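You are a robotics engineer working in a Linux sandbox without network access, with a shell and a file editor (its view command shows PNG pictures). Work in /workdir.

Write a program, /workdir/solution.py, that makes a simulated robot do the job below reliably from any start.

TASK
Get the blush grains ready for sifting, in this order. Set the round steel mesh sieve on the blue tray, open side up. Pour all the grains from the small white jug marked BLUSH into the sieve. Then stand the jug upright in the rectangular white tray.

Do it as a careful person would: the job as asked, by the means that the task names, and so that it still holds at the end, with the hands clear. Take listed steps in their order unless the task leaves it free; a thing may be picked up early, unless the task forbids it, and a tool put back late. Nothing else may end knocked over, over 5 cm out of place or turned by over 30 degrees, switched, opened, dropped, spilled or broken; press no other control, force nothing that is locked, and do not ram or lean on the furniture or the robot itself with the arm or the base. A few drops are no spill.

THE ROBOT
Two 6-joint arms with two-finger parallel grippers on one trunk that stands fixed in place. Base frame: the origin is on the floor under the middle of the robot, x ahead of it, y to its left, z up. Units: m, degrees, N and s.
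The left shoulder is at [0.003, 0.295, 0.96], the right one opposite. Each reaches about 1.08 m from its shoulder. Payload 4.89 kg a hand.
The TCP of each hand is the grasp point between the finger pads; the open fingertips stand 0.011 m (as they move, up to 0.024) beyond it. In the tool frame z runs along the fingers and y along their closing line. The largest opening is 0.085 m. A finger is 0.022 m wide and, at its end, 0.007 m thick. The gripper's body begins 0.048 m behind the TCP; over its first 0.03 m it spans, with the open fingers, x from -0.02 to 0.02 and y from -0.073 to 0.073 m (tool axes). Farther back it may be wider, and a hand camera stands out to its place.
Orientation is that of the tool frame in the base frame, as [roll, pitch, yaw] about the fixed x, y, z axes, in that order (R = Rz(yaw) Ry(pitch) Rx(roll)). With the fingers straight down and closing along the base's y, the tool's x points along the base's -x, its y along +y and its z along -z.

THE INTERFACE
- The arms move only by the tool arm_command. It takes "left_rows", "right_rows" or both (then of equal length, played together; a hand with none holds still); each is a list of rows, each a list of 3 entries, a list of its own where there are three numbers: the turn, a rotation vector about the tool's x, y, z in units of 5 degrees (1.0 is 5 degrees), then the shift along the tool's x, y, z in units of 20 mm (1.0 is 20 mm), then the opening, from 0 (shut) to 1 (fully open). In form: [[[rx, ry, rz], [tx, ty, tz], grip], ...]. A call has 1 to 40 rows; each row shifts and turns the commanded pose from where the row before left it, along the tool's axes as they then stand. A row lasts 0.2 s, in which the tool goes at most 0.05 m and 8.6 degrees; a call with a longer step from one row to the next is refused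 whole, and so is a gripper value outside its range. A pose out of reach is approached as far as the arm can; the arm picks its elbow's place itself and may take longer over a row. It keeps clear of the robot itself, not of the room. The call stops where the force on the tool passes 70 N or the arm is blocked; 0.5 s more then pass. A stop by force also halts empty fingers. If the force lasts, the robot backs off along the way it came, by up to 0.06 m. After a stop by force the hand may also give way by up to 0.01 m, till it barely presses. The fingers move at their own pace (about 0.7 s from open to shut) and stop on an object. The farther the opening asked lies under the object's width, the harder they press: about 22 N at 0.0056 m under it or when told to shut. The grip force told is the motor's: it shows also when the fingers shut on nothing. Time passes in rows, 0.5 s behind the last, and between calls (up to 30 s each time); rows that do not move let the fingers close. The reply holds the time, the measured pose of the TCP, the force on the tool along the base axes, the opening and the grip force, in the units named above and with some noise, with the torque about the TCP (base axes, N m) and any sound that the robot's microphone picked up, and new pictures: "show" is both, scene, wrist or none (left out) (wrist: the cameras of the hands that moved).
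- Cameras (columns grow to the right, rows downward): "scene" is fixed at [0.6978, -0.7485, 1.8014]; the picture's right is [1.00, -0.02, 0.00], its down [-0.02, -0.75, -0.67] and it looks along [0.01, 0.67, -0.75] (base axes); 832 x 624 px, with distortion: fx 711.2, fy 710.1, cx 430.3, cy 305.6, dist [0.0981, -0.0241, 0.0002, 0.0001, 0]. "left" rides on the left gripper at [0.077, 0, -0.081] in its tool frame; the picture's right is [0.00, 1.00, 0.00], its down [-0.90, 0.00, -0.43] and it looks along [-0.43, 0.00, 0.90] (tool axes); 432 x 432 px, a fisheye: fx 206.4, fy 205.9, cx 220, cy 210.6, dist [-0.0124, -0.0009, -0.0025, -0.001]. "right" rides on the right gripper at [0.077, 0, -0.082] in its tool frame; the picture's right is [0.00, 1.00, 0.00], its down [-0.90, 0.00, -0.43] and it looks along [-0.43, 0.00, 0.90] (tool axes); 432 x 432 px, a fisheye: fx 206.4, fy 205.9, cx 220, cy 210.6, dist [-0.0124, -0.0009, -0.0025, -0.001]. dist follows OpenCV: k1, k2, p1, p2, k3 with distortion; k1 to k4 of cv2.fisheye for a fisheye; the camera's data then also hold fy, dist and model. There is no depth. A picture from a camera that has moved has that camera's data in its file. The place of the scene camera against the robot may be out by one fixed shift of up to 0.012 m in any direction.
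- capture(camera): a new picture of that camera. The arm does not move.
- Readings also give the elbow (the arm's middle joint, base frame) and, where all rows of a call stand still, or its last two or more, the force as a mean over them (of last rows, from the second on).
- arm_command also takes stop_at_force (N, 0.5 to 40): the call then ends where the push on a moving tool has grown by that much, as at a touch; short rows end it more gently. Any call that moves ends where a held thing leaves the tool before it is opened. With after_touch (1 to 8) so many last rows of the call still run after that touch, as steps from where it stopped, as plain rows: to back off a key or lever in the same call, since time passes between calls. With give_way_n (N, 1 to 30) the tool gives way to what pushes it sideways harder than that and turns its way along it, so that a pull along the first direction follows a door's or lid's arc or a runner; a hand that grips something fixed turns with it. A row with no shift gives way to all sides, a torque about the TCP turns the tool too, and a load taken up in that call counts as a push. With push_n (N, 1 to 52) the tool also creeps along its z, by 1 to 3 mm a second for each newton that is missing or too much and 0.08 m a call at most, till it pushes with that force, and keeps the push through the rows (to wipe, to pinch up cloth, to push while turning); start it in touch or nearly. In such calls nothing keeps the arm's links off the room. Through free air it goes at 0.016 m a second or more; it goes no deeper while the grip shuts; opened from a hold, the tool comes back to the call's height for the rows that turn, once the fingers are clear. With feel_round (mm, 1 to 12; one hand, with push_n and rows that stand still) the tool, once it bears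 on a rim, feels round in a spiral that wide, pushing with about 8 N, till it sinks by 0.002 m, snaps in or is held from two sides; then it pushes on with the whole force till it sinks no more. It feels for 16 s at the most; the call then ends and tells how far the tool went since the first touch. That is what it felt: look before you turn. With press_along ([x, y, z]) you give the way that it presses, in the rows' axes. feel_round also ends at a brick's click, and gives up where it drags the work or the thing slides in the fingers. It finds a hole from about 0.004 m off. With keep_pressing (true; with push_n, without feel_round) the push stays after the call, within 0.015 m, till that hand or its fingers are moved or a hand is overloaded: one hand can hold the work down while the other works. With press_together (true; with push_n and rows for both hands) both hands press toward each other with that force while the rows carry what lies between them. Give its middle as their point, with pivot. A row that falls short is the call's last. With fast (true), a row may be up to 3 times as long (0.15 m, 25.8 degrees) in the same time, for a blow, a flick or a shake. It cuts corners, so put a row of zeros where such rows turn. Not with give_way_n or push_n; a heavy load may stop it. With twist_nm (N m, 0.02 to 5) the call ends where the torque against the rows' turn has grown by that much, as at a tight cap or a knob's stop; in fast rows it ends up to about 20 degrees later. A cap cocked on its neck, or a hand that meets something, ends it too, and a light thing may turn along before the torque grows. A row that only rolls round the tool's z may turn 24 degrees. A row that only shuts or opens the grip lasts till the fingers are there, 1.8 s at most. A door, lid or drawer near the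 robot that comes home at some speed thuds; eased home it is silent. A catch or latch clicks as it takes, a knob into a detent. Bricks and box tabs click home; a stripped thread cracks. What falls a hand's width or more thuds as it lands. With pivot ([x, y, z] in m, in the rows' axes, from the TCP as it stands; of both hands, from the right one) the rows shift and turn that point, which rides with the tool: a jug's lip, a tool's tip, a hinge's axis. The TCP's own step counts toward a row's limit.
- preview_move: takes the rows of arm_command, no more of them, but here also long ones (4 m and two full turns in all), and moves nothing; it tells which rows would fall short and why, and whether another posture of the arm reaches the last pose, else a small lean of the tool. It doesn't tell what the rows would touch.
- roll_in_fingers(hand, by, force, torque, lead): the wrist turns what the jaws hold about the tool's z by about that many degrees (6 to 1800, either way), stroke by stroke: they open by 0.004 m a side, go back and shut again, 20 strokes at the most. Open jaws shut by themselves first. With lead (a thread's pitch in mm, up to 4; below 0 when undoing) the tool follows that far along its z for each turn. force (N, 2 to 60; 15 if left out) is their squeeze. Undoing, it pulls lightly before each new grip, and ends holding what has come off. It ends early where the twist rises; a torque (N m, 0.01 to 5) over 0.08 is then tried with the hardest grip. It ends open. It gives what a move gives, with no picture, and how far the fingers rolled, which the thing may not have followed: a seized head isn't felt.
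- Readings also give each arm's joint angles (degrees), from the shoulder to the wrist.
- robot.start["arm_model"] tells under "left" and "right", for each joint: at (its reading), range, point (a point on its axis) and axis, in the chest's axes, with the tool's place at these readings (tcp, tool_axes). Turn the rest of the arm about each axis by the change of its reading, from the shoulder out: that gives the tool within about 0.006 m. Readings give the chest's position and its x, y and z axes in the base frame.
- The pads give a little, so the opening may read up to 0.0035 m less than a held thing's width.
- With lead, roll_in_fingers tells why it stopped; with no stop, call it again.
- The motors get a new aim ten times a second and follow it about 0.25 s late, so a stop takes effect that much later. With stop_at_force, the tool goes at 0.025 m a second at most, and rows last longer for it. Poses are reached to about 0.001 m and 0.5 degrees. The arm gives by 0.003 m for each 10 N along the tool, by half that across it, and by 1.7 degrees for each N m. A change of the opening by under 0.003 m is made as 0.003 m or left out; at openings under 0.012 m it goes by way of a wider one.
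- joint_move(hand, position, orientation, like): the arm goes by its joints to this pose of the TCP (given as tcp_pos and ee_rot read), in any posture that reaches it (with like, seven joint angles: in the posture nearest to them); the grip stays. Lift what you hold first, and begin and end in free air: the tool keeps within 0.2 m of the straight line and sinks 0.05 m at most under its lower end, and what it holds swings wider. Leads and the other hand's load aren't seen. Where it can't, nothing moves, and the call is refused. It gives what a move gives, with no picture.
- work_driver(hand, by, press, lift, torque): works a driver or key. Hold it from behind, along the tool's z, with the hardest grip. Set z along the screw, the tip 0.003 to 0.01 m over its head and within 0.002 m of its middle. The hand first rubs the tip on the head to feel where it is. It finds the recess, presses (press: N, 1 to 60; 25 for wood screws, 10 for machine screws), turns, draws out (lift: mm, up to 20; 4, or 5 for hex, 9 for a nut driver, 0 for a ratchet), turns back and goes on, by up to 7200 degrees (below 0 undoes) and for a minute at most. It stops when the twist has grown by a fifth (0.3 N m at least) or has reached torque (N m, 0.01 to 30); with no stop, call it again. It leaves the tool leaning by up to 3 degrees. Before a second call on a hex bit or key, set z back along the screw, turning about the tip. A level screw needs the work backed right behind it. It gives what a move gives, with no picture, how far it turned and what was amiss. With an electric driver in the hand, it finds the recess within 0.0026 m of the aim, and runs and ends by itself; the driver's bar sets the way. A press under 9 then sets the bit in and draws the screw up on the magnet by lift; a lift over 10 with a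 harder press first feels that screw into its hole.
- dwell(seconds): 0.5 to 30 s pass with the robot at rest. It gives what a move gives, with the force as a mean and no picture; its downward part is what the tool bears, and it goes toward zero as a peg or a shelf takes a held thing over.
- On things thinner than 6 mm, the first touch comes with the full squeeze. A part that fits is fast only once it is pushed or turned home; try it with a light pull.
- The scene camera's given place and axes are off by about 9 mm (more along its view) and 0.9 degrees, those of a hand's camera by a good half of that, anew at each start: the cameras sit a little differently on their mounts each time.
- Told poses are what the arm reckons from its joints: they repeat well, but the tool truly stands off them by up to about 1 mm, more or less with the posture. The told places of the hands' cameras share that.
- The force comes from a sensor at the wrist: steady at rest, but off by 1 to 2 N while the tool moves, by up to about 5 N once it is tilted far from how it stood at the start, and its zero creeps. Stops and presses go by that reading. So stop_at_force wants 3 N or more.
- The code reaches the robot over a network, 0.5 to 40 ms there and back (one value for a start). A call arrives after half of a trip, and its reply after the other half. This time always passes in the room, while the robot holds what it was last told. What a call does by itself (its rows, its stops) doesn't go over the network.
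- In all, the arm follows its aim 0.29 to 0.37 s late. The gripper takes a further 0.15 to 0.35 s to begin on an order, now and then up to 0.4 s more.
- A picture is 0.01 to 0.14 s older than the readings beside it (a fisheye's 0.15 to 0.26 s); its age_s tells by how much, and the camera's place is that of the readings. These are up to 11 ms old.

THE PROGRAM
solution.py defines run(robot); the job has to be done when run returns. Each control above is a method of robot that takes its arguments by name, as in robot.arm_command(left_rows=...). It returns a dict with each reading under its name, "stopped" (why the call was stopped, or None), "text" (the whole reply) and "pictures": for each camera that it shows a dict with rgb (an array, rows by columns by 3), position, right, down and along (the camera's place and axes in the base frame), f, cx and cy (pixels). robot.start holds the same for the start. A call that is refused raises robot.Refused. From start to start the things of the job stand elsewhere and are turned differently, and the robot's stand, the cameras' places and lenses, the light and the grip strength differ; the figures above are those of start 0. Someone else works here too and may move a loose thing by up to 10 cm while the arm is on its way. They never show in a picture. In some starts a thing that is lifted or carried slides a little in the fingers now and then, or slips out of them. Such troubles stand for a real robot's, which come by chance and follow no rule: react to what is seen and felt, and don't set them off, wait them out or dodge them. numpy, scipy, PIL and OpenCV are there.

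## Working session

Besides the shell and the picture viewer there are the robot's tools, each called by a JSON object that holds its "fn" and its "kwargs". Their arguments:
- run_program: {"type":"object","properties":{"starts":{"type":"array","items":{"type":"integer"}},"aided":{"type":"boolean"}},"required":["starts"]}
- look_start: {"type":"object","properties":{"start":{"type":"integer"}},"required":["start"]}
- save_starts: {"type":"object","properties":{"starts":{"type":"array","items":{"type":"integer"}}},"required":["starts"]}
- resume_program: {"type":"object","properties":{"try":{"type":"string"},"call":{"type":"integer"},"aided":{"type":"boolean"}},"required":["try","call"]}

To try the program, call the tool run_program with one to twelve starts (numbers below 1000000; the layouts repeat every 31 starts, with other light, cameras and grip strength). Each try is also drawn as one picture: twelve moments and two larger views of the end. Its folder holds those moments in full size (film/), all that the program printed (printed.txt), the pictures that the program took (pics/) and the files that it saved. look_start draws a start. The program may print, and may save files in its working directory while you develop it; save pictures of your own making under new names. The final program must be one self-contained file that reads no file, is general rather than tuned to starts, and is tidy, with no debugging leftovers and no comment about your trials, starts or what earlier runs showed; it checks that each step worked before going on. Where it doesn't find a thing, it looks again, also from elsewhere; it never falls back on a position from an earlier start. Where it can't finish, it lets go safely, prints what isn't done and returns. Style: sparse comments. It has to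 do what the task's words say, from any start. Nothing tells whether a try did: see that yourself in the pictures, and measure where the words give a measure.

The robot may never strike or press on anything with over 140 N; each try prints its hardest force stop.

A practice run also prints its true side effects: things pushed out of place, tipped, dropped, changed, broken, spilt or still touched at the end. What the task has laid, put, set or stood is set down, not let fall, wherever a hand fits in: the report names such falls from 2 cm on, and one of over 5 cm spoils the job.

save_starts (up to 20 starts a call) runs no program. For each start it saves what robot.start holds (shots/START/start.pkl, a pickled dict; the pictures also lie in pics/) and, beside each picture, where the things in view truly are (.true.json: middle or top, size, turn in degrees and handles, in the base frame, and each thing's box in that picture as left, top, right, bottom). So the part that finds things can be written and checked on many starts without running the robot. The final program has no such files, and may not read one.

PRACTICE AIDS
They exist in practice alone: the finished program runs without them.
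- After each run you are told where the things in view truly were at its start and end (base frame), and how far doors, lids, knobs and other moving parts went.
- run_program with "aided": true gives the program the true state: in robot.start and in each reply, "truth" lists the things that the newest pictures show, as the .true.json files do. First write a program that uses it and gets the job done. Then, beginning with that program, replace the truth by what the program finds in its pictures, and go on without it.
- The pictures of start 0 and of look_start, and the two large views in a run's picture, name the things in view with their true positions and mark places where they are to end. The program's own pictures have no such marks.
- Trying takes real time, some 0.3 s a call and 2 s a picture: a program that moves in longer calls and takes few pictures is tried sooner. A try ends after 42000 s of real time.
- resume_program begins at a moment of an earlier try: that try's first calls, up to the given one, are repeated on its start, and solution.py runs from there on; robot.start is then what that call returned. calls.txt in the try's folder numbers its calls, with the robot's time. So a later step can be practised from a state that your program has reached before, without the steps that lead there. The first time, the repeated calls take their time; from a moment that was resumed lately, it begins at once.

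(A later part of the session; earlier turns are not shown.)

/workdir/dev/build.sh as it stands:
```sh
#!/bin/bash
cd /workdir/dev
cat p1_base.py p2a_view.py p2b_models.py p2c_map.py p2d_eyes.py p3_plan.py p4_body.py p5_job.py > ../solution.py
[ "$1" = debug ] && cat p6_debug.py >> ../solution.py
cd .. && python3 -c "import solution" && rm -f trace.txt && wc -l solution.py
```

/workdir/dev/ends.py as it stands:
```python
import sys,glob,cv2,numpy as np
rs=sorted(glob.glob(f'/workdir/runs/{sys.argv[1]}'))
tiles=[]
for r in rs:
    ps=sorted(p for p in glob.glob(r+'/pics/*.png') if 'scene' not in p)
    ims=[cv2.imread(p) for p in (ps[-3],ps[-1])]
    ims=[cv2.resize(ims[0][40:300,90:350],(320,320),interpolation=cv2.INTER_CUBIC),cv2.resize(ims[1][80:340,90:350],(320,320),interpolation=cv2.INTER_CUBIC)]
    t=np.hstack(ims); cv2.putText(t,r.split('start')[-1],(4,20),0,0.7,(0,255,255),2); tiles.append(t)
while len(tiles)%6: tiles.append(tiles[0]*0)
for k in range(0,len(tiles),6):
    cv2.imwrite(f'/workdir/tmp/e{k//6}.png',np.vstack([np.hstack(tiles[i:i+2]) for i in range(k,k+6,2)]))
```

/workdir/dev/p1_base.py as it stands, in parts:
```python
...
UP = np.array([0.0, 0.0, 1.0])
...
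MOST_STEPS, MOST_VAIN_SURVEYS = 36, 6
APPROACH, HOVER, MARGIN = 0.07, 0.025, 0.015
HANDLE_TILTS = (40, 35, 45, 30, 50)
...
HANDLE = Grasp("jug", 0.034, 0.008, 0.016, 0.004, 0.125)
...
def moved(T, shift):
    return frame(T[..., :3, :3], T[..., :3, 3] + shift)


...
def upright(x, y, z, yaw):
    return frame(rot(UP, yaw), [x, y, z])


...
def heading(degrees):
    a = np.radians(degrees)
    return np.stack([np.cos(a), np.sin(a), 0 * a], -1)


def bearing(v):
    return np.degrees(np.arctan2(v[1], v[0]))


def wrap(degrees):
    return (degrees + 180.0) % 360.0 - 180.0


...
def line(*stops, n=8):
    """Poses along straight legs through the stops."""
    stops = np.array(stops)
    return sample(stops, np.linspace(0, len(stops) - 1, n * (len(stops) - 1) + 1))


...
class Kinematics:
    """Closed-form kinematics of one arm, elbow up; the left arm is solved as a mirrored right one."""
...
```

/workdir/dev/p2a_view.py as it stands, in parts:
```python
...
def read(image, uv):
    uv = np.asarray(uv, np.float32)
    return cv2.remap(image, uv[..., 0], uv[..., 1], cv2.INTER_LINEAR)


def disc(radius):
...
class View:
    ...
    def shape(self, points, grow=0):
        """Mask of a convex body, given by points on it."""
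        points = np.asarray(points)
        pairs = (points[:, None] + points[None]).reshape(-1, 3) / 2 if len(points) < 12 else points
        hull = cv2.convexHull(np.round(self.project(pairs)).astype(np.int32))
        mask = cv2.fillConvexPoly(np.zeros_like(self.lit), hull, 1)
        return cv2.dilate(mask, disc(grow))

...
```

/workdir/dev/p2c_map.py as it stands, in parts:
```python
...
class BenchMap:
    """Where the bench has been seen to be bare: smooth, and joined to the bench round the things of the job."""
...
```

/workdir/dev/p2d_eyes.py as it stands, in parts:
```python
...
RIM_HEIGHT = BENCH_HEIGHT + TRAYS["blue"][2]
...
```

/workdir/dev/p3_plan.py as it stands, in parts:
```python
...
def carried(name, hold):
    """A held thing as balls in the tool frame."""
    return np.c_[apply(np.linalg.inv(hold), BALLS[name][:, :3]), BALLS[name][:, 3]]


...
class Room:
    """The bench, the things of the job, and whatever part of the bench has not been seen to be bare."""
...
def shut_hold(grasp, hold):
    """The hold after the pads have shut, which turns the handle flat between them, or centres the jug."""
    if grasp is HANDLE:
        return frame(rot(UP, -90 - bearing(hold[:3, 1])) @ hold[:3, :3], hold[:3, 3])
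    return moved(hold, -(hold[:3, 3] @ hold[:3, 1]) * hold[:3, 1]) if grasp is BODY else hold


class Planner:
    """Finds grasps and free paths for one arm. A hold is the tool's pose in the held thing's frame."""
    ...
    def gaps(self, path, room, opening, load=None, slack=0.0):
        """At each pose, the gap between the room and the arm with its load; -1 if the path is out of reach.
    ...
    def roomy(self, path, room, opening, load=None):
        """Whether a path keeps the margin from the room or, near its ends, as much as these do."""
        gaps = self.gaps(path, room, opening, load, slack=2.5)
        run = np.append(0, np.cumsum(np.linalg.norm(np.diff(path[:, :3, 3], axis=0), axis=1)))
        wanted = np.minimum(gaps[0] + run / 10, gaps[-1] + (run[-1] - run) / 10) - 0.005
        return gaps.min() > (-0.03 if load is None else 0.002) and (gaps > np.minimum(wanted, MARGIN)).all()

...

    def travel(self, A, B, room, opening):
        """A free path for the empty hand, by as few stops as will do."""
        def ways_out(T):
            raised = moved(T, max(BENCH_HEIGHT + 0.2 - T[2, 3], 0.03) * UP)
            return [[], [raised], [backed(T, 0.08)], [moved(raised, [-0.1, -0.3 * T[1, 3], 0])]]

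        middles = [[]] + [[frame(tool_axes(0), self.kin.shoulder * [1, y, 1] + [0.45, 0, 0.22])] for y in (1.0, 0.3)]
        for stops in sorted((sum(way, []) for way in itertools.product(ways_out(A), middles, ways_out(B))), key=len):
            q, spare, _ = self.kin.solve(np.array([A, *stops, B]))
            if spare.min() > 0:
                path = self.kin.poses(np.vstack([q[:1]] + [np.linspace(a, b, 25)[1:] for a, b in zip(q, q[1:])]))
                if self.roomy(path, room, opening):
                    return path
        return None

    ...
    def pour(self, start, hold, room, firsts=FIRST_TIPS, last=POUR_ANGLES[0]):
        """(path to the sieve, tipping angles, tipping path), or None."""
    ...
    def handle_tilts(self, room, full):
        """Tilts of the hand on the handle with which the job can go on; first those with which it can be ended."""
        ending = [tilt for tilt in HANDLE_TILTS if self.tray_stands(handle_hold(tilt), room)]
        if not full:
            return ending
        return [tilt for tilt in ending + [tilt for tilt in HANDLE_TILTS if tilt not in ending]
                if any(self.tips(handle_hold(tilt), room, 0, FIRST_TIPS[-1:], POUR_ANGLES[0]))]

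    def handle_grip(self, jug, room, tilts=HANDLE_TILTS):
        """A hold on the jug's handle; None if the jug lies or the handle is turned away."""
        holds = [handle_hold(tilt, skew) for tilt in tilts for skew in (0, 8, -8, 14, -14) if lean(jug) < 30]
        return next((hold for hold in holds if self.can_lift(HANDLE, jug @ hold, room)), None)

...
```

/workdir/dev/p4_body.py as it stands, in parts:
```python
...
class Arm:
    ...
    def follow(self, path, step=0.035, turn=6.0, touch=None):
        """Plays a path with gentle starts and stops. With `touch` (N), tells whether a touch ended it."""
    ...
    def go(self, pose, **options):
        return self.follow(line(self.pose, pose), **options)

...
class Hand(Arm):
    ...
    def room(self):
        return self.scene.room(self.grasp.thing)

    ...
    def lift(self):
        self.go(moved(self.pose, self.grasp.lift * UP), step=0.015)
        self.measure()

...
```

View /workdir/tmp/a.png

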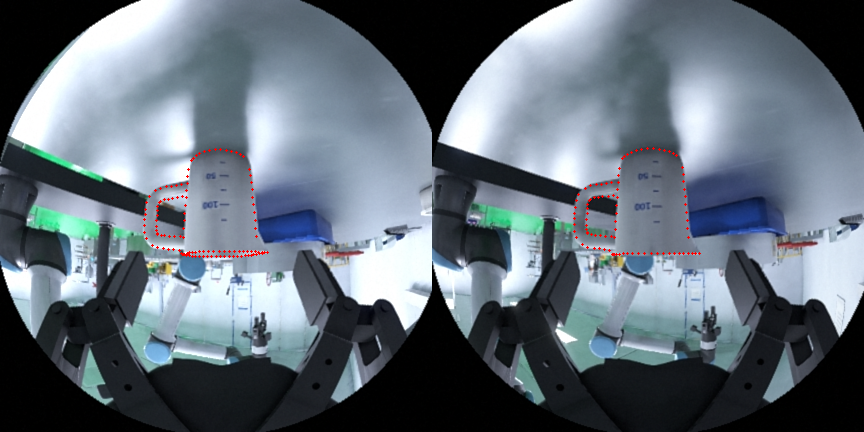

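```bash
cd /workdir && python3 - <<'E'
import re
def sub(f,a,b):
    s=open(f).read(); assert s.count(a)==1,(f,a,s.count(a)); open(f,'w').write(s.replace(a,b))
sub('dev/p2a_view.py','''    uv = np.asarray(uv, np.float32)
    return cv2.remap''','''    uv = np.asarray(uv, np.float32)
    if not uv.size:
        return np.zeros(uv.shape[:-1] + image.shape[2:], image.dtype)
    return cv2.remap''')
sub('dev/p1_base.py','''APPROACH, HOVER, MARGIN = 0.07, 0.025, 0.015''','''APPROACH, HOVER, MARGIN, EDGE_MARGIN = 0.07, 0.025, 0.015, 0.14''')
sub('dev/p3_plan.py','''    def travel(self, A, B, room, opening):''','''    def lift(self, grasp, start, hold, room):
        """A path up from the bench; the jug's slants away from the front edge, as far as the bench is bare."""
        free, top, load = moved(start, HOVER * UP), moved(start, grasp.lift * UP), carried(grasp.thing, hold)
        wanted = room.map.front + EDGE_MARGIN - start[0, 3] if grasp is HANDLE else 0.0
        for distance, way in itertools.product(np.arange(wanted, 0.015, -0.02), (0, 25, -25)):
            shift = distance * heading(way)
            path = line(free, moved(top, shift))
            bare = self.gaps(moved(free, shift)[None], room, grasp.widest, load)[0] > MARGIN
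            if bare and self.roomy(path, room, grasp.widest, load):
                return path
        return line(start, top)

    def travel(self, A, B, room, opening):''')
sub('dev/p4_body.py','''        self.go(moved(self.pose, self.grasp.lift * UP), step=0.015)
''','''        self.follow(self.plan.lift(self.grasp, self.pose, self.hold, self.room()), step=0.015)
''')
E
dev/build.sh && python3 tmp/t18.py && cat > tmp/t19.py <<'E'
exec(open('/workdir/dev/offline.py').read())
S=pickle.load(open('/workdir/tmp/scenes.pkl','rb'))
d=pickle.load(open('/workdir/shots/1039/start.pkl','rb'))
L=Planner(Kinematics(d,'left'))
for s,(th,md) in sorted(S.items(),key=lambda kv:kv[0]%31):
    m=BenchMap.__new__(BenchMap); m.__dict__.update(md); th=dict(th)
    th['sieve']=upright(*th['blue'][:2,3],RIM_HEIGHT,0); jug=th.pop('jug'); room=Room(th,m)
    tilts=L.handle_tilts(room,True); h=L.handle_grip(jug,room,tilts)
    if h is None: print(s%31,s,'no handle grip'); continue
    hold=shut_hold(HANDLE,h); G=jug@h; t0=time.time(); p=L.lift(HANDLE,G,hold,room); dt=time.time()-t0
    msg=f"{s%31:2d} jug {jug[:2,3].round(2)} yaw {bearing(jug[:3,0]):4.0f} tcp {G[0,3]:.2f} shift {(p[-1][:2,3]-G[:2,3]).round(2)} gap {L.gaps(p[1:],room,HANDLE.widest,carried('jug',hold)).min():.3f} {dt:.2f}s"
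    for top in (moved(G,HANDLE.lift*UP),p[-1]):
        r=L.pour(top,hold,room)
        if r is None: msg+=' | NOPOUR'; continue
        path,ang,tip=r; J=path@np.linalg.inv(hold)
        msg+=f" | first {ang[0]:.0f} az {wrap(bearing((tip[-1]@np.linalg.inv(hold))[:3,1])-90):4.0f} minx {path[:,0,3].min():.2f}"
    print(msg,flush=True)
E
python3 tmp/t19.py
```

```text
1426 solution.py
{'sieve': ([0.698, -0.238, 0.88], 0, 0), 'jug': ([0.598, 0.357, 0.88], 0, 45), 'blue': ([0.6, -0.009, 0.88], 0, 12), 'white': ([1.018, 0.09, 0.88], 0, 142)} 0.519
{'sieve': ([0.601, -0.009, 0.93], 0, 0), 'jug': ([0.57, 0.285, 0.908], 87, 11), 'blue': ([0.6, -0.009, 0.88], 0, 12), 'white': ([1.019, 0.089, 0.88], 0, 142)} 0.516
mid [[0.57698636 0.2461289  0.90995824]]
{'sieve': ([0.601, -0.01, 0.93], 0, 0), 'jug': ([0.62, 0.286, 0.88], 0, -12), 'blue': ([0.6, -0.009, 0.88], 0, 12), 'white': ([1.019, 0.091, 0.88], 0, 142)} 0.516
[0.70032012 0.43195491 0.97343923]
[[ 9.64250878e-01  2.64991026e-01 -1.20942685e-09  6.16435968e-01]
 [-2.64991026e-01  9.64250878e-01  5.29044869e-10  2.80847232e-01]
 [ 1.30638304e-09 -1.89644719e-10  1.00000000e+00  8.80000005e-01]
 [ 0.00000000e+00  0.00000000e+00  0.00000000e+00  1.00000000e+00]]
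0.3872539189413381 122
{'sieve': ([0.601, -0.009, 0.93], 0, 0), 'jug': ([0.507, 0.254, 0.909], 89, 75), 'blue': ([0.6, -0.008, 0.88], 0, 12), 'white': ([1.018, 0.09, 0.88], 0, 142)} 0.516
mid [[0.54582212 0.24267057 0.91024566]]
{'sieve': ([0.601, -0.01, 0.93], 0, 1), 'jug': ([0.609, 0.255, 0.88], 0, -19), 'blue': ([0.6, -0.008, 0.88], 0, 12), 'white': ([1.018, 0.09, 0.88], 0, 142)} 0.516
0.418391346216568 94
 0 jug [0.63 0.23] yaw  -19 tcp 0.57 shift [0.08 0.  ] gap 0.038 0.00s | first 60 az -149 minx 0.57 | first 60 az -149 minx 0.66
 3 jug [0.85 0.27] yaw   21 tcp 0.79 shift [0. 0.] gap 0.016 0.00s | first 45 az   51 minx 0.55 | first 45 az   51 minx 0.55
 4 jug [0.6  0.39] yaw  145 tcp 0.65 shift [0. 0.] gap 0.016 0.00s | first 30 az  145 minx 0.65 | first 30 az  145 minx 0.65
5 5 no handle grip
6 6 no handle grip
7 7 no handle grip
 8 jug [0.6  0.39] yaw -161 tcp 0.66 shift [0.03 0.  ] gap 0.022 0.00s | first 10 az -113 minx 0.66 | first 10 az -113 minx 0.68
 9 jug [0.64 0.41] yaw  -20 tcp 0.58 shift [0.08 0.  ] gap 0.038 0.00s | first 45 az   60 minx 0.58 | first 10 az   60 minx 0.62
11 jug [0.73 0.3 ] yaw  -27 tcp 0.68 shift [0.03 0.  ] gap 0.038 0.00s | first 10 az -107 minx 0.66 | first 10 az -107 minx 0.67
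12 jug [0.71 0.32] yaw   90 tcp 0.71 shift [0. 0.] gap 0.016 0.00s | first 75 az  110 minx 0.65 | first 75 az  110 minx 0.65
13 jug [0.63 0.3 ] yaw  -83 tcp 0.62 shift [0.04 0.  ] gap 0.034 0.00s | first 10 az -103 minx 0.62 | first 10 az -103 minx 0.62
14 jug [0.66 0.16] yaw  -94 tcp 0.67 shift [0.04 0.  ] gap 0.038 0.00s | first 45 az -164 minx 0.67 | first 45 az -164 minx 0.70
15 jug [0.69 0.29] yaw   17 tcp 0.63 shift [0.03 0.  ] gap 0.038 0.00s | first 75 az  107 minx 0.63 | first 75 az  107 minx 0.65
16 jug [0.56 0.13] yaw   -0 tcp 0.50 shift [0.16 0.  ] gap 0.038 0.00s | first 10 az   60 minx 0.50 | first 10 az   60 minx 0.59
17 jug [0.6  0.36] yaw   44 tcp 0.56 shift [0.1 0. ] gap 0.037 0.00s | first 10 az   64 minx 0.53 | first 10 az   64 minx 0.53
18 jug [0.62 0.43] yaw  168 tcp 0.69 shift [0. 0.] gap 0.016 0.00s | first 30 az  170 minx 0.67 | first 30 az  170 minx 0.67
19 jug [0.67 0.26] yaw -121 tcp 0.70 shift [0. 0.] gap 0.016 0.00s | first 75 az -171 minx 0.65 | first 75 az -171 minx 0.65
20 jug [0.64 0.26] yaw   51 tcp 0.60 shift [0.06 0.  ] gap 0.037 0.00s | first 10 az   61 minx 0.60 | first 10 az   61 minx 0.65
21 jug [0.6 0.2] yaw   48 tcp 0.55 shift [0.09 0.04] gap 0.037 0.00s | first 75 az  148 minx 0.55 | first 60 az  148 minx 0.60
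22 jug [0.6  0.33] yaw  168 tcp 0.67 shift [0. 0.] gap 0.016 0.00s | first 45 az  168 minx 0.63 | first 45 az  168 minx 0.63
23 jug [0.64 0.29] yaw  171 tcp 0.70 shift [0. 0.] gap 0.016 0.00s | first 45 az -175 minx 0.63 | first 45 az -175 minx 0.63
24 jug [0.6  0.28] yaw   76 tcp 0.58 shift [0.08 0.  ] gap 0.037 0.00s | first 10 az   56 minx 0.56 | first 10 az   56 minx 0.56
25 jug [0.7  0.38] yaw   86 tcp 0.70 shift [0. 0.] gap 0.016 0.00s | first 10 az   66 minx 0.63 | first 10 az   66 minx 0.63
26 jug [0.74 0.23] yaw  -37 tcp 0.69 shift [0. 0.] gap 0.016 0.00s | first 10 az   63 minx 0.60 | first 10 az   63 minx 0.60
27 jug [0.76 0.31] yaw    5 tcp 0.70 shift [0. 0.] gap 0.016 0.00s | first 10 az   63 minx 0.61 | first 10 az   63 minx 0.61
29 jug [0.6  0.29] yaw   82 tcp 0.59 shift [0.07 0.  ] gap 0.037 0.00s | first 75 az  122 minx 0.57 | first 75 az  122 minx 0.62
```

{"fn": "run_program", "kwargs": {"starts": [1039,1040]}}

```text
start 1039: the program ran to its end; ended at 163 s after 60 calls; force stops 0; side effects: none; picture: runs/029_start1039/film.png
truly, at the start (base frame, m): test sieve middle [0.575, -0.303, 0.905], turned -2.0 degrees; catch tray middle [0.652, -0.056, 0.905], turned 30.0 degrees; blush jug middle [0.544, 0.13, 0.92], turned 0.0 degrees; tray middle [1.081, 0.199, 0.9], turned 5.0 degrees; bench brush middle [0.75, -0.55, 0.919], turned -175.0 degrees
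truly, at the end (base frame, m): test sieve middle [0.652, -0.058, 0.955], turned -8.0 degrees; catch tray middle [0.652, -0.056, 0.905], turned 30.0 degrees; blush jug middle [1.079, 0.199, 0.924], turned -17.0 degrees; tray middle [1.081, 0.199, 0.9], turned 5.0 degrees; weighing dish middle [0.62, 0.61, 0.89], turned -180.0 degrees; bench brush middle [0.75, -0.55, 0.919], turned -175.0 degrees
truly, parts that move: stirrer plate stir dial turns from 0 (shut) to 180 (open) degrees: 0 at the start, 0 to 0 on the way, 0 at the end; stirrer plate heat dial turns from 270 (shut) to 0 (open) degrees: 270 at the start, 270 to 270 on the way, 270 at the end; lab balance side door slides from 0 (shut) to 108 (open) mm: 0 at the start, 0 to 0 on the way, 0 at the end; lab balance tare button slides from 0 (shut) to 2 (open) mm: -0 at the start, -0 to -0 on the way, -0 at the end
Done.

start 1040: the program ran to its end; ended at 157 s after 58 calls; force stops 0; side effects: none; picture: runs/029_start1040/film.png
truly, at the start (base frame, m): test sieve middle [0.699, -0.237, 0.905], turned 89.0 degrees; catch tray middle [0.601, -0.009, 0.905], turned 12.0 degrees; blush jug middle [0.584, 0.342, 0.92], turned 45.0 degrees; tray middle [1.017, 0.09, 0.9], turned -38.0 degrees
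truly, at the end (base frame, m): test sieve middle [0.599, -0.01, 0.955], turned 91.0 degrees; catch tray middle [0.601, -0.009, 0.905], turned 12.0 degrees; blush jug middle [1.016, 0.091, 0.924], turned -25.0 degrees; tray middle [1.017, 0.09, 0.9], turned -38.0 degrees; beaker middle [0.64, 0.472, 0.925], turned -171.0 degrees; weighing dish middle [0.62, 0.61, 0.89], turned -180.0 degrees; bench brush middle [0.75, -0.55, 0.919], turned -175.0 degrees
truly, parts that move: stirrer plate stir dial turns from 0 (shut) to 180 (open) degrees: 0 at the start, 0 to 0 on the way, 0 at the end; stirrer plate heat dial turns from 270 (shut) to 0 (open) degrees: 270 at the start, 270 to 270 on the way, 270 at the end; lab balance side door slides from 0 (shut) to 108 (open) mm: 0 at the start, 0 to 0 on the way, 0 at the end; lab balance tare button slides from 0 (shut) to 2 (open) mm: -0 at the start, -0 to -0 on the way, -0 at the end
Done.
```

{"fn": "run_program", "kwargs": {"starts": [1048,1049,1050,1051,1052,1053,1054,1055,1056,1057,1058,1059]}}

```text
start 1048: the program ran to its end; ended at 158 s after 58 calls; force stops 0; side effects: none; picture: runs/030_start1048/film.png
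truly, at the start (base frame, m): test sieve middle [0.71, -0.244, 0.905], turned -74.0 degrees; catch tray middle [0.675, 0.038, 0.905], turned 94.0 degrees; blush jug middle [0.701, 0.36, 0.92], turned 86.0 degrees; tray middle [0.967, 0.038, 0.9], turned 156.0 degrees
truly, at the end (base frame, m): test sieve middle [0.683, 0.037, 0.955], turned -74.0 degrees; catch tray middle [0.675, 0.038, 0.905], turned 94.0 degrees; blush jug middle [0.965, 0.039, 0.924], turned -28.0 degrees; tray middle [0.967, 0.038, 0.9], turned 156.0 degrees; beaker middle [0.595, 0.47, 0.925], turned -172.0 degrees
truly, parts that move: stirrer plate stir dial turns from 0 (shut) to 180 (open) degrees: 0 at the start, 0 to 0 on the way, 0 at the end; stirrer plate heat dial turns from 270 (shut) to 0 (open) degrees: 270 at the start, 270 to 270 on the way, 270 at the end
Done.

start 1049: the program ran to its end; ended at 181 s after 61 calls; force stops 0; side effects: none; picture: runs/030_start1049/film.png
truly, at the start (base frame, m): test sieve middle [0.639, -0.265, 0.905], turned 54.0 degrees; catch tray middle [0.745, 0.037, 0.905], turned -84.0 degrees; blush jug middle [0.72, 0.245, 0.92], turned -38.0 degrees; tray middle [1.0, 0.135, 0.9], turned -127.0 degrees
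truly, at the end (base frame, m): test sieve middle [0.742, 0.035, 0.955], turned 60.0 degrees; catch tray middle [0.745, 0.037, 0.905], turned -84.0 degrees; blush jug middle [0.998, 0.135, 0.924], turned 3.0 degrees; tray middle [1.0, 0.135, 0.9], turned -126.0 degrees; beaker middle [0.688, 0.52, 0.925], turned -171.0 degrees; bench brush middle [0.75, -0.45, 0.919], turned -175.0 degrees; weighing dish middle [0.62, 0.71, 0.89], turned -180.0 degrees
truly, parts that move: stirrer plate stir dial turns from 0 (shut) to 180 (open) degrees: 0 at the start, 0 to 0 on the way, 0 at the end; stirrer plate heat dial turns from 270 (shut) to 0 (open) degrees: 270 at the start, 270 to 270 on the way, 270 at the end
Done.

start 1050: the program ran to its end; ended at 165 s after 63 calls; force stops 0; side effects: none; picture: runs/030_start1050/film.png
truly, at the start (base frame, m): test sieve middle [0.728, -0.246, 0.905], turned -175.0 degrees; catch tray middle [0.661, 0.017, 0.905], turned 44.0 degrees; blush jug middle [0.738, 0.307, 0.92], turned 4.0 degrees; tray middle [0.937, 0.224, 0.9], turned 80.0 degrees
truly, at the end (base frame, m): test sieve middle [0.66, 0.02, 0.955], turned -178.0 degrees; catch tray middle [0.661, 0.017, 0.905], turned 44.0 degrees; blush jug middle [0.938, 0.224, 0.924], turned -38.0 degrees; tray middle [0.937, 0.224, 0.9], turned 80.0 degrees; beaker middle [0.592, 0.47, 0.925], turned -171.0 degrees; weighing dish middle [0.62, 0.66, 0.89], turned -180.0 degrees; bench brush middle [0.75, -0.5, 0.919], turned -175.0 degrees
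truly, parts that move: stirrer plate stir dial turns from 0 (shut) to 180 (open) degrees: 0 at the start, 0 to 0 on the way, 0 at the end; stirrer plate heat dial turns from 270 (shut) to 0 (open) degrees: 270 at the start, 270 to 270 on the way, 270 at the end; lab balance side door slides from 0 (shut) to 108 (open) mm: 0 at the start, 0 to 0 on the way, 0 at the end
Done.

start 1051: the program ran to its end; ended at 208 s after 80 calls; force stops 0; side effects: none; picture: runs/030_start1051/film.png
truly, at the start (base frame, m): test sieve middle [0.824, -0.283, 0.905], turned 7.0 degrees; catch tray middle [0.775, -0.013, 0.905], turned 106.0 degrees; blush jug middle [0.644, 0.235, 0.92], turned 132.0 degrees; tray middle [1.002, -0.027, 0.9], turned 105.0 degrees; beaker middle [0.64, 0.402, 0.925], turned -171.0 degrees
truly, at the end (base frame, m): test sieve middle [0.773, -0.01, 0.955], turned 1.0 degrees; catch tray middle [0.775, -0.013, 0.905], turned 105.0 degrees; blush jug middle [1.001, -0.026, 0.924], turned 41.0 degrees; tray middle [1.002, -0.027, 0.9], turned 104.0 degrees; beaker middle [0.64, 0.402, 0.925], turned -171.0 degrees; weighing dish middle [0.62, 0.66, 0.89], turned -180.0 degrees; bench brush middle [0.75, -0.5, 0.919], turned -175.0 degrees
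truly, parts that move: stirrer plate stir dial turns from 0 (shut) to 180 (open) degrees: 0 at the start, 0 to 0 on the way, 0 at the end; stirrer plate heat dial turns from 270 (shut) to 0 (open) degrees: 270 at the start, 270 to 270 on the way, 270 at the end; lab balance side door slides from 0 (shut) to 108 (open) mm: 0 at the start, 0 to 0 on the way, 0 at the end
Trouble: the fingers missed the sieve
Done.

start 1052: the program ran to its end; ended at 375 s after 132 calls; force stops 0; side effects: none; picture: runs/030_start1052/film.png
truly, at the start (base frame, m): test sieve middle [0.643, -0.195, 0.905], turned -18.0 degrees; catch tray middle [0.925, -0.019, 0.905], turned 148.0 degrees; blush jug middle [0.597, 0.266, 0.92], turned 82.0 degrees; tray middle [0.965, 0.253, 0.9], turned -92.0 degrees
truly, at the end (base frame, m): test sieve middle [0.924, -0.019, 0.955], turned -22.0 degrees; catch tray middle [0.925, -0.019, 0.905], turned 148.0 degrees; blush jug middle [0.965, 0.254, 0.924], turned -31.0 degrees; tray middle [0.965, 0.253, 0.9], turned -92.0 degrees; beaker middle [0.64, 0.534, 0.925], turned -172.0 degrees; weighing dish middle [0.62, 0.66, 0.89], turned 180.0 degrees; bench brush middle [0.749, -0.5, 0.919], turned -175.0 degrees
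truly, parts that move: stirrer plate stir dial turns from 0 (shut) to 180 (open) degrees: 0 at the start, 0 to 0 on the way, 0 at the end; stirrer plate heat dial turns from 270 (shut) to 0 (open) degrees: 270 at the start, 270 to 270 on the way, 270 at the end; lab balance side door slides from 0 (shut) to 108 (open) mm: 0 at the start, 0 to 0 on the way, 0 at the end
Trouble: the left arm stopped in row 12 (left hand): the held thing left the tool; the commanded pose is now the measured one
Trouble: the jug doesn't get to the sieve
Done.

start 1053: the program ran to its end; ended at 157 s after 58 calls; force stops 0; side effects: none; picture: runs/030_start1053/film.png
truly, at the start (base frame, m): test sieve middle [0.67, -0.352, 0.905], turned 93.0 degrees; catch tray middle [0.76, -0.03, 0.905], turned -23.0 degrees; blush jug middle [0.592, 0.299, 0.92], turned 71.0 degrees; tray middle [1.064, 0.145, 0.9], turned -146.0 degrees
truly, at the end (base frame, m): test sieve middle [0.759, -0.03, 0.955], turned 89.0 degrees; catch tray middle [0.76, -0.03, 0.905], turned -23.0 degrees; blush jug middle [1.061, 0.146, 0.924], turned -21.0 degrees; tray middle [1.064, 0.145, 0.9], turned -146.0 degrees; weighing dish middle [0.62, 0.61, 0.89], turned -180.0 degrees; bench brush middle [0.75, -0.55, 0.919], turned -175.0 degrees; beaker middle [0.691, 0.42, 0.925], turned -171.0 degrees
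truly, parts that move: stirrer plate stir dial turns from 0 (shut) to 180 (open) degrees: 0 at the start, 0 to 0 on the way, 0 at the end; stirrer plate heat dial turns from 270 (shut) to 0 (open) degrees: 270 at the start, 270 to 270 on the way, 270 at the end; lab balance side door slides from 0 (shut) to 108 (open) mm: 0 at the start, 0 to 0 on the way, 0 at the end; lab balance tare button slides from 0 (shut) to 2 (open) mm: -0 at the start, -0 to -0 on the way, -0 at the end
Done.

start 1054: the program ran to its end; ended at 177 s after 61 calls; force stops 0; side effects: none; picture: runs/030_start1054/film.png
truly, at the start (base frame, m): test sieve middle [0.753, -0.254, 0.905], turned 154.0 degrees; catch tray middle [0.795, 0.034, 0.905], turned 128.0 degrees; blush jug middle [0.613, 0.241, 0.92], turned -20.0 degrees; tray middle [1.069, 0.236, 0.9], turned 67.0 degrees
truly, at the end (base frame, m): test sieve middle [0.792, 0.034, 0.955], turned 148.0 degrees; catch tray middle [0.795, 0.034, 0.905], turned 128.0 degrees; blush jug middle [1.065, 0.236, 0.924], turned 10.0 degrees; tray middle [1.069, 0.236, 0.9], turned 67.0 degrees; bench brush middle [0.75, -0.45, 0.919], turned -175.0 degrees; weighing dish middle [0.62, 0.71, 0.89], turned -180.0 degrees
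truly, parts that move: stirrer plate stir dial turns from 0 (shut) to 180 (open) degrees: 0 at the start, 0 to 0 on the way, 0 at the end; stirrer plate heat dial turns from 270 (shut) to 0 (open) degrees: 270 at the start, 270 to 270 on the way, 270 at the end
Done.

start 1055: the program ran to its end; ended at 166 s after 59 calls; force stops 0; side effects: none; picture: runs/030_start1055/film.png
truly, at the start (base frame, m): test sieve middle [0.782, -0.341, 0.905], turned 42.0 degrees; catch tray middle [0.736, -0.039, 0.905], turned 0.0 degrees; blush jug middle [0.582, 0.268, 0.92], turned 70.0 degrees; tray middle [1.062, 0.203, 0.9], turned 2.0 degrees; beaker middle [0.582, 0.42, 0.925], turned -171.0 degrees
truly, at the end (base frame, m): test sieve middle [0.737, -0.039, 0.955], turned 51.0 degrees; catch tray middle [0.736, -0.039, 0.905], turned 0.0 degrees; blush jug middle [1.063, 0.203, 0.924], turned -17.0 degrees; tray middle [1.062, 0.203, 0.9], turned 2.0 degrees; beaker middle [0.582, 0.42, 0.925], turned -171.0 degrees; weighing dish middle [0.62, 0.61, 0.89], turned -180.0 degrees; bench brush middle [0.75, -0.55, 0.919], turned -175.0 degrees
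truly, parts that move: stirrer plate stir dial turns from 0 (shut) to 180 (open) degrees: 0 at the start, 0 to 0 on the way, 0 at the end; stirrer plate heat dial turns from 270 (shut) to 0 (open) degrees: 270 at the start, 270 to 270 on the way, 270 at the end; lab balance side door slides from 0 (shut) to 108 (open) mm: 0 at the start, 0 to 0 on the way, 0 at the end; lab balance tare button slides from 0 (shut) to 2 (open) mm: -0 at the start, -0 to -0 on the way, -0 at the end
Done.

start 1056: the program ran to its end; ended at 197 s after 75 calls; force stops 0; side effects: none; picture: runs/030_start1056/film.png
truly, at the start (base frame, m): test sieve middle [0.643, -0.299, 0.905], turned -75.0 degrees; catch tray middle [0.721, 0.01, 0.905], turned 135.0 degrees; blush jug middle [0.849, 0.294, 0.92], turned -172.0 degrees; tray middle [1.055, 0.098, 0.9], turned 83.0 degrees
truly, at the end (base frame, m): test sieve middle [0.721, 0.01, 0.955], turned -71.0 degrees; catch tray middle [0.721, 0.01, 0.905], turned 135.0 degrees; blush jug middle [1.054, 0.102, 0.924], turned -31.0 degrees; tray middle [1.055, 0.098, 0.9], turned 83.0 degrees; weighing dish middle [0.62, 0.66, 0.89], turned -180.0 degrees; bench brush middle [0.75, -0.5, 0.919], turned -175.0 degrees; beaker middle [0.723, 0.47, 0.925], turned -171.0 degrees
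truly, parts that move: stirrer plate stir dial turns from 0 (shut) to 180 (open) degrees: 0 at the start, 0 to 0 on the way, 0 at the end; stirrer plate heat dial turns from 270 (shut) to 0 (open) degrees: 270 at the start, 270 to 270 on the way, 270 at the end; lab balance side door slides from 0 (shut) to 108 (open) mm: 0 at the start, 0 to 0 on the way, 0 at the end
Done.

start 1057: the program ran to its end; ended at 163 s after 59 calls; force stops 0; side effects: none; picture: runs/030_start1057/film.png
truly, at the start (base frame, m): test sieve middle [0.743, -0.399, 0.905], turned -88.0 degrees; catch tray middle [0.605, -0.127, 0.905], turned -156.0 degrees; blush jug middle [0.83, 0.263, 0.92], turned 21.0 degrees; tray middle [1.024, -0.059, 0.9], turned 106.0 degrees
truly, at the end (base frame, m): test sieve middle [0.606, -0.126, 0.955], turned -86.0 degrees; catch tray middle [0.605, -0.127, 0.905], turned -156.0 degrees; blush jug middle [1.021, -0.061, 0.924], turned 39.0 degrees; tray middle [1.024, -0.059, 0.9], turned 106.0 degrees; weighing dish middle [0.62, 0.61, 0.89], turned -180.0 degrees; bench brush middle [0.75, -0.55, 0.919], turned -175.0 degrees
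truly, parts that move: stirrer plate stir dial turns from 0 (shut) to 180 (open) degrees: 0 at the start, 0 to 0 on the way, 0 at the end; stirrer plate heat dial turns from 270 (shut) to 0 (open) degrees: 270 at the start, 270 to 270 on the way, 270 at the end; lab balance side door slides from 0 (shut) to 108 (open) mm: 0 at the start, 0 to 0 on the way, 0 at the end; lab balance tare button slides from 0 (shut) to 2 (open) mm: -0 at the start, -0 to -0 on the way, -0 at the end
Done.

start 1058: the program ran to its end; ended at 175 s after 63 calls; force stops 0; side effects: none; picture: runs/030_start1058/film.png
truly, at the start (base frame, m): test sieve middle [0.889, -0.156, 0.905], turned -92.0 degrees; catch tray middle [0.6, 0.093, 0.905], turned -110.0 degrees; blush jug middle [0.614, 0.375, 0.92], turned 145.0 degrees; tray middle [0.954, 0.1, 0.9], turned -178.0 degrees; beaker middle [0.64, 0.515, 0.925], turned -172.0 degrees; bench brush middle [0.749, -0.5, 0.919], turned -175.0 degrees
truly, at the end (base frame, m): test sieve middle [0.598, 0.092, 0.955], turned -88.0 degrees; catch tray middle [0.6, 0.093, 0.905], turned -110.0 degrees; blush jug middle [0.953, 0.1, 0.924], turned -24.0 degrees; tray middle [0.954, 0.1, 0.9], turned -178.0 degrees; beaker middle [0.64, 0.515, 0.925], turned -172.0 degrees; weighing dish middle [0.62, 0.66, 0.89], turned 180.0 degrees; bench brush middle [0.749, -0.5, 0.919], turned -175.0 degrees
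truly, parts that move: stirrer plate stir dial turns from 0 (shut) to 180 (open) degrees: 0 at the start, 0 to 0 on the way, 0 at the end; stirrer plate heat dial turns from 270 (shut) to 0 (open) degrees: 270 at the start, 270 to 270 on the way, 270 at the end; lab balance side door slides from 0 (shut) to 108 (open) mm: 0 at the start, 0 to 0 on the way, 0 at the end
Done.

start 1059: the program ran to its end; ended at 210 s after 77 calls; force stops 0; side effects: none; picture: runs/030_start1059/film.png
truly, at the start (base frame, m): test sieve middle [0.655, -0.313, 0.905], turned 104.0 degrees; catch tray middle [0.689, 0.007, 0.905], turned 115.0 degrees; blush jug middle [0.628, 0.289, 0.92], turned -86.0 degrees; tray middle [0.965, 0.217, 0.9], turned 180.0 degrees
truly, at the end (base frame, m): test sieve middle [0.691, 0.005, 0.955], turned 108.0 degrees; catch tray middle [0.689, 0.007, 0.905], turned 115.0 degrees; blush jug middle [0.966, 0.217, 0.924], turned -18.0 degrees; tray middle [0.965, 0.217, 0.9], turned 180.0 degrees; beaker middle [0.593, 0.42, 0.925], turned -172.0 degrees; weighing dish middle [0.67, 0.61, 0.89], turned 180.0 degrees
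truly, parts that move: stirrer plate stir dial turns from 0 (shut) to 180 (open) degrees: 0 at the start, 0 to 0 on the way, 0 at the end; stirrer plate heat dial turns from 270 (shut) to 0 (open) degrees: 270 at the start, 270 to 270 on the way, 270 at the end; lab balance side door slides from 0 (shut) to 108 (open) mm: 0 at the start, 0 to 0 on the way, 0 at the end; lab balance tare button slides from 0 (shut) to 2 (open) mm: -0 at the start, -0 to -0 on the way, -0 at the end
Done.
```

```bash
cd /workdir && python3 dev/ends.py '030*' && python3 - <<'E'
import cv2,numpy as np,glob
ps=sorted(glob.glob('runs/030_start1052/pics/*left.png'))
print([p[-12:-9] for p in ps])
ps=ps[4:]
ims=[]
for p in ps:
    im=cv2.resize(cv2.imread(p),(260,260),interpolation=cv2.INTER_AREA); cv2.putText(im,p[-12:-9],(4,18),0,0.6,(0,255,255),2); ims.append(im)
while len(ims)%6: ims.append(ims[0]*0)
cv2.imwrite('tmp/a.png',np.vstack([np.hstack(ims[i:i+6]) for i in range(0,len(ims),6)]))
E
ls runs/030_start1052/pics | grep png | tr '\n' ' '
```

```text
['000', '004', '006', '009', '043', '048', '054', '056', '059', '072', '077', '079', '083', '090', '093', '097', '099', '102', '104', '110', '115', '117', '120', '132', '136', '139', '142', '148', '152', '158', '161']
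000_left.png 000_right.png 000_scene.png 004_left.png 006_left.png 009_left.png 013_right.png 016_right.png 019_right.png 022_right.png 027_right.png 029_right.png 032_right.png 039_right.png 043_left.png 048_left.png 054_left.png 056_left.png 059_left.png 063_right.png 066_right.png 068_right.png 072_left.png 077_left.png 079_left.png 083_left.png 090_left.png 093_left.png 097_left.png 099_left.png 102_left.png 104_left.png 110_left.png 115_left.png 117_left.png 120_left.png 123_right.png 126_right.png 128_right.png 132_left.png 136_left.png 139_left.png 142_left.png 148_left.png 152_left.png 158_left.png 161_left.png 
```

View /workdir/tmp/a.png

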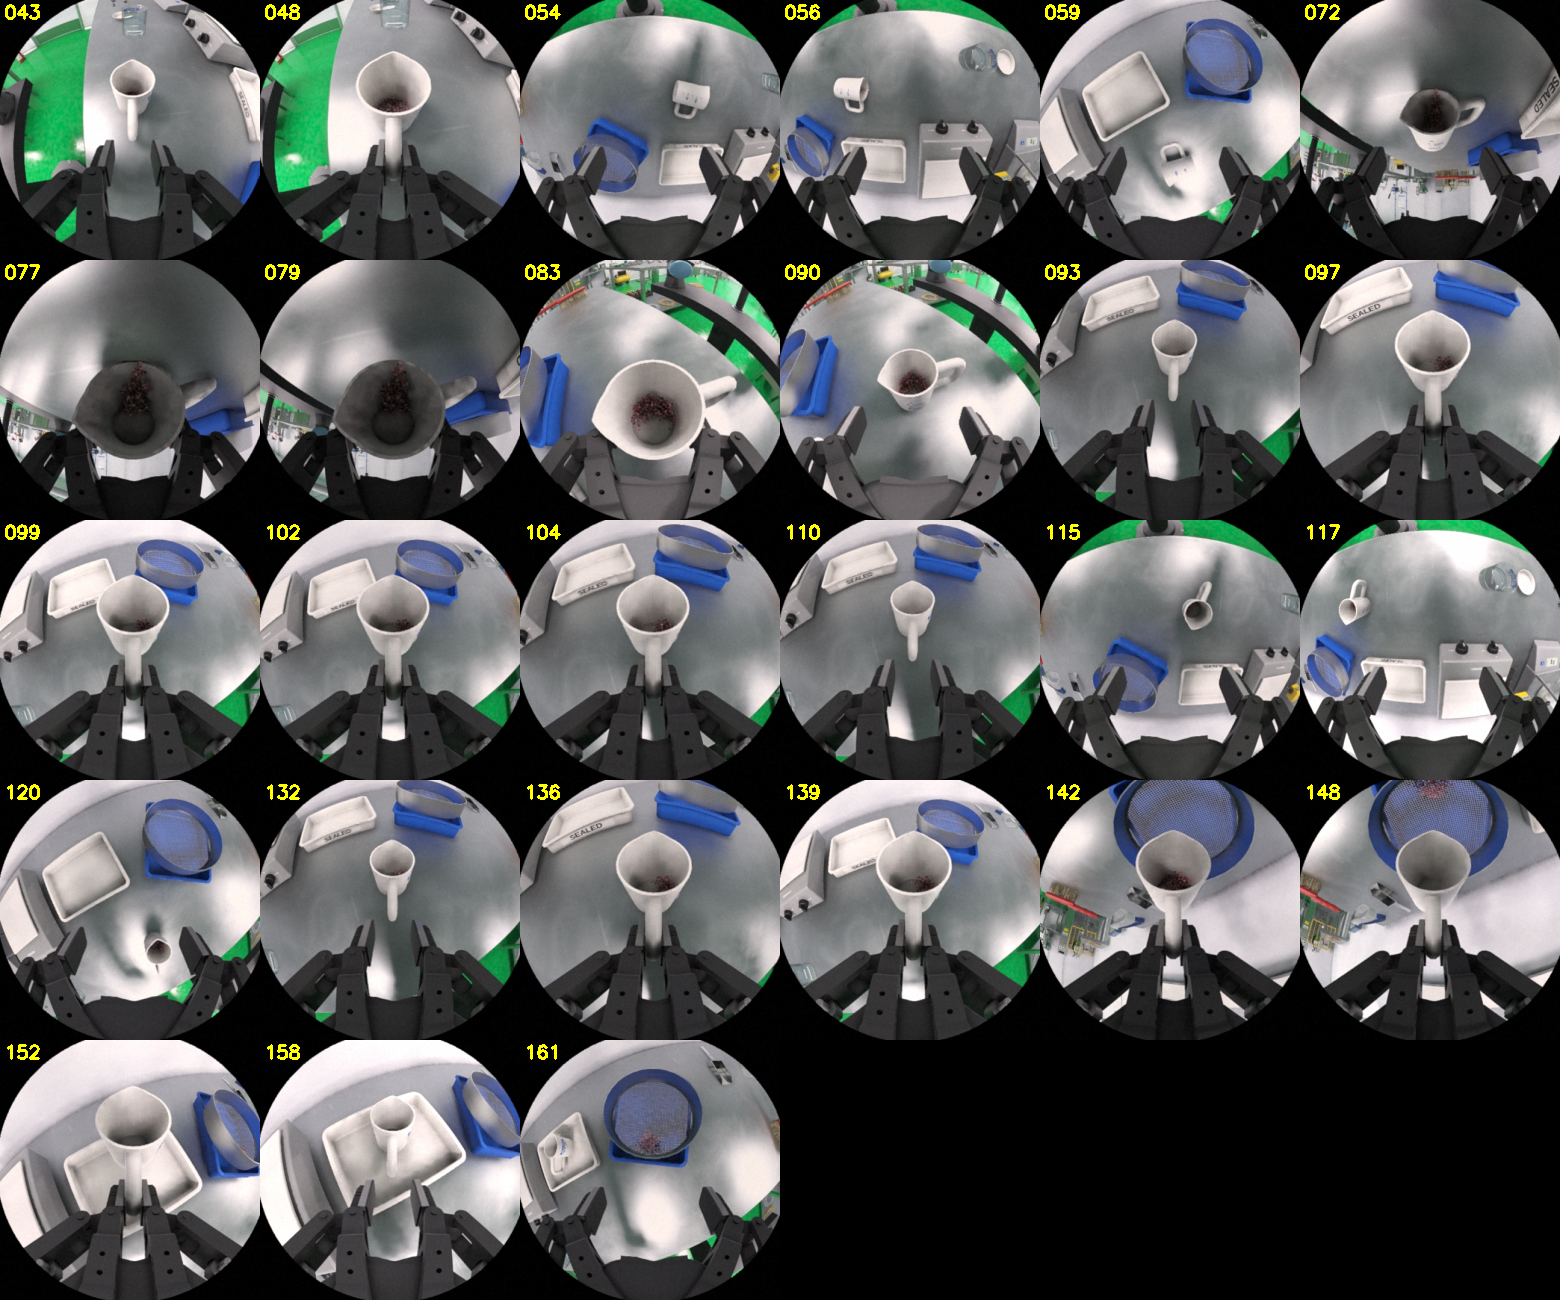

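View /workdir/tmp/e0.png

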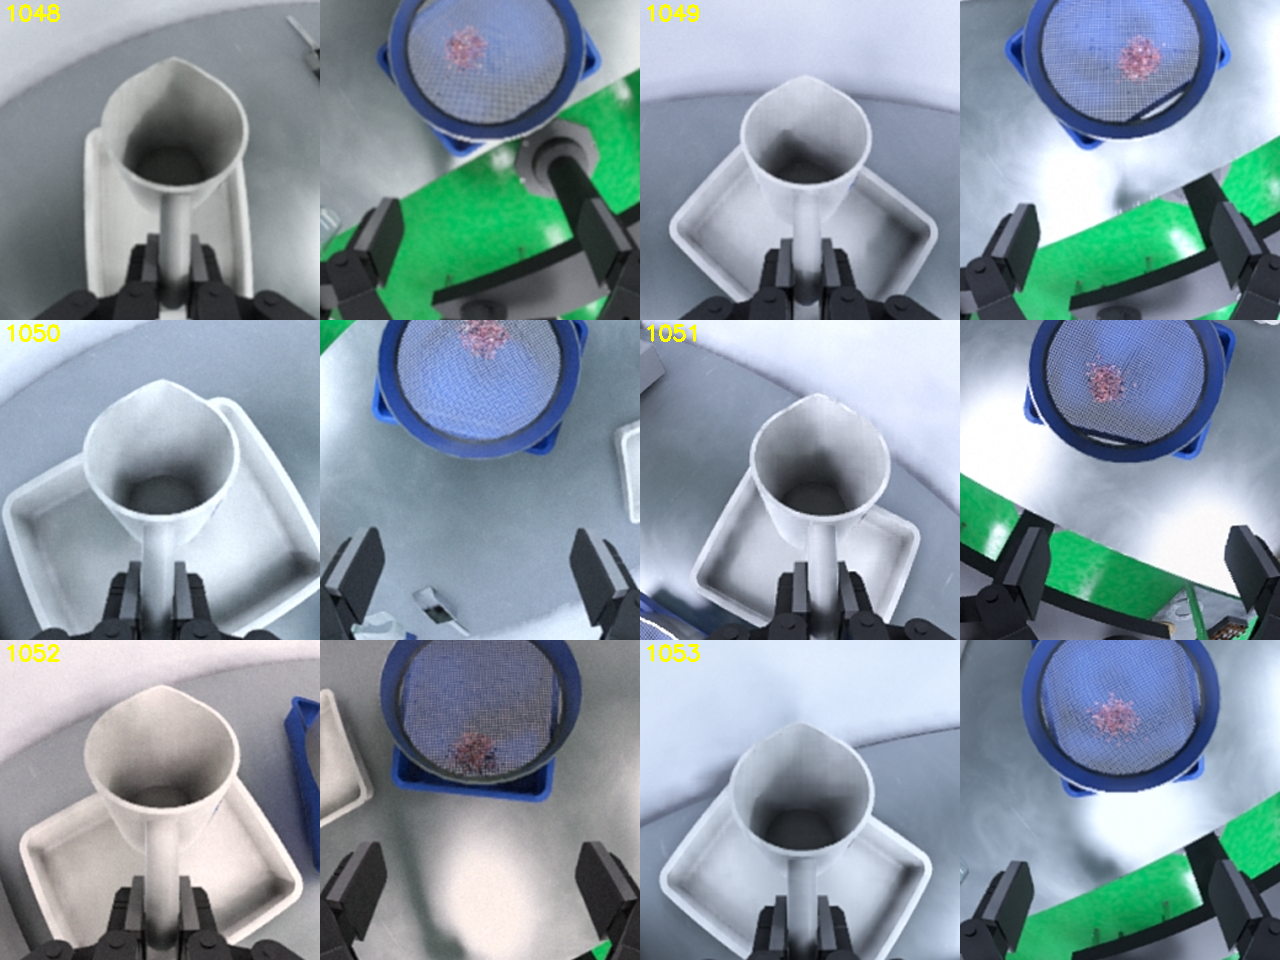

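View /workdir/tmp/e1.png

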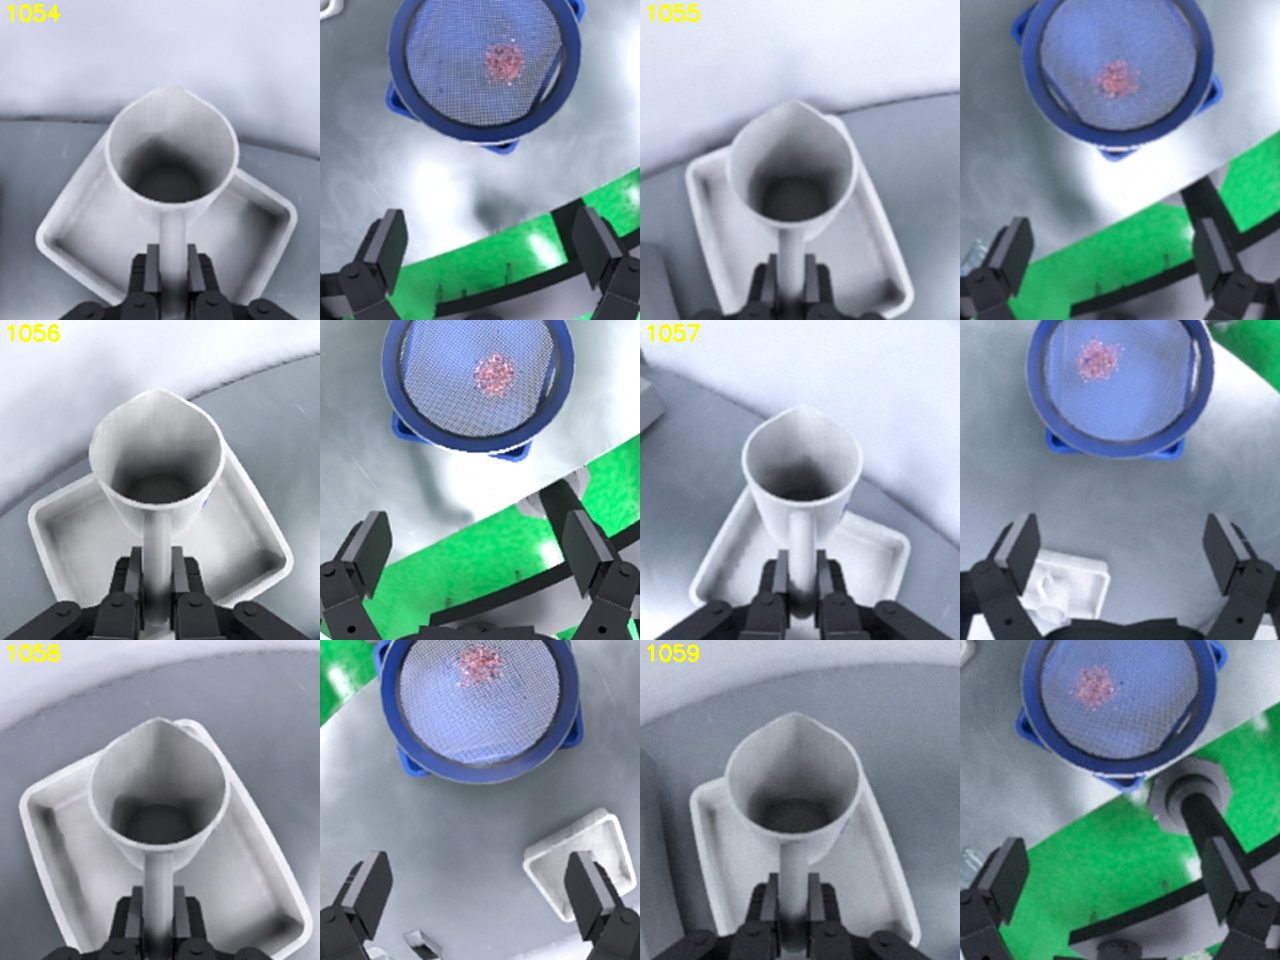

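{"fn": "save_starts", "kwargs": {"starts": [1052,1051]}}

```text
shots/1052: start.pkl, pics/000_scene.true.json, pics/000_right.true.json, pics/000_left.true.json
shots/1051: start.pkl, pics/000_scene.true.json, pics/000_right.true.json, pics/000_left.true.json
```

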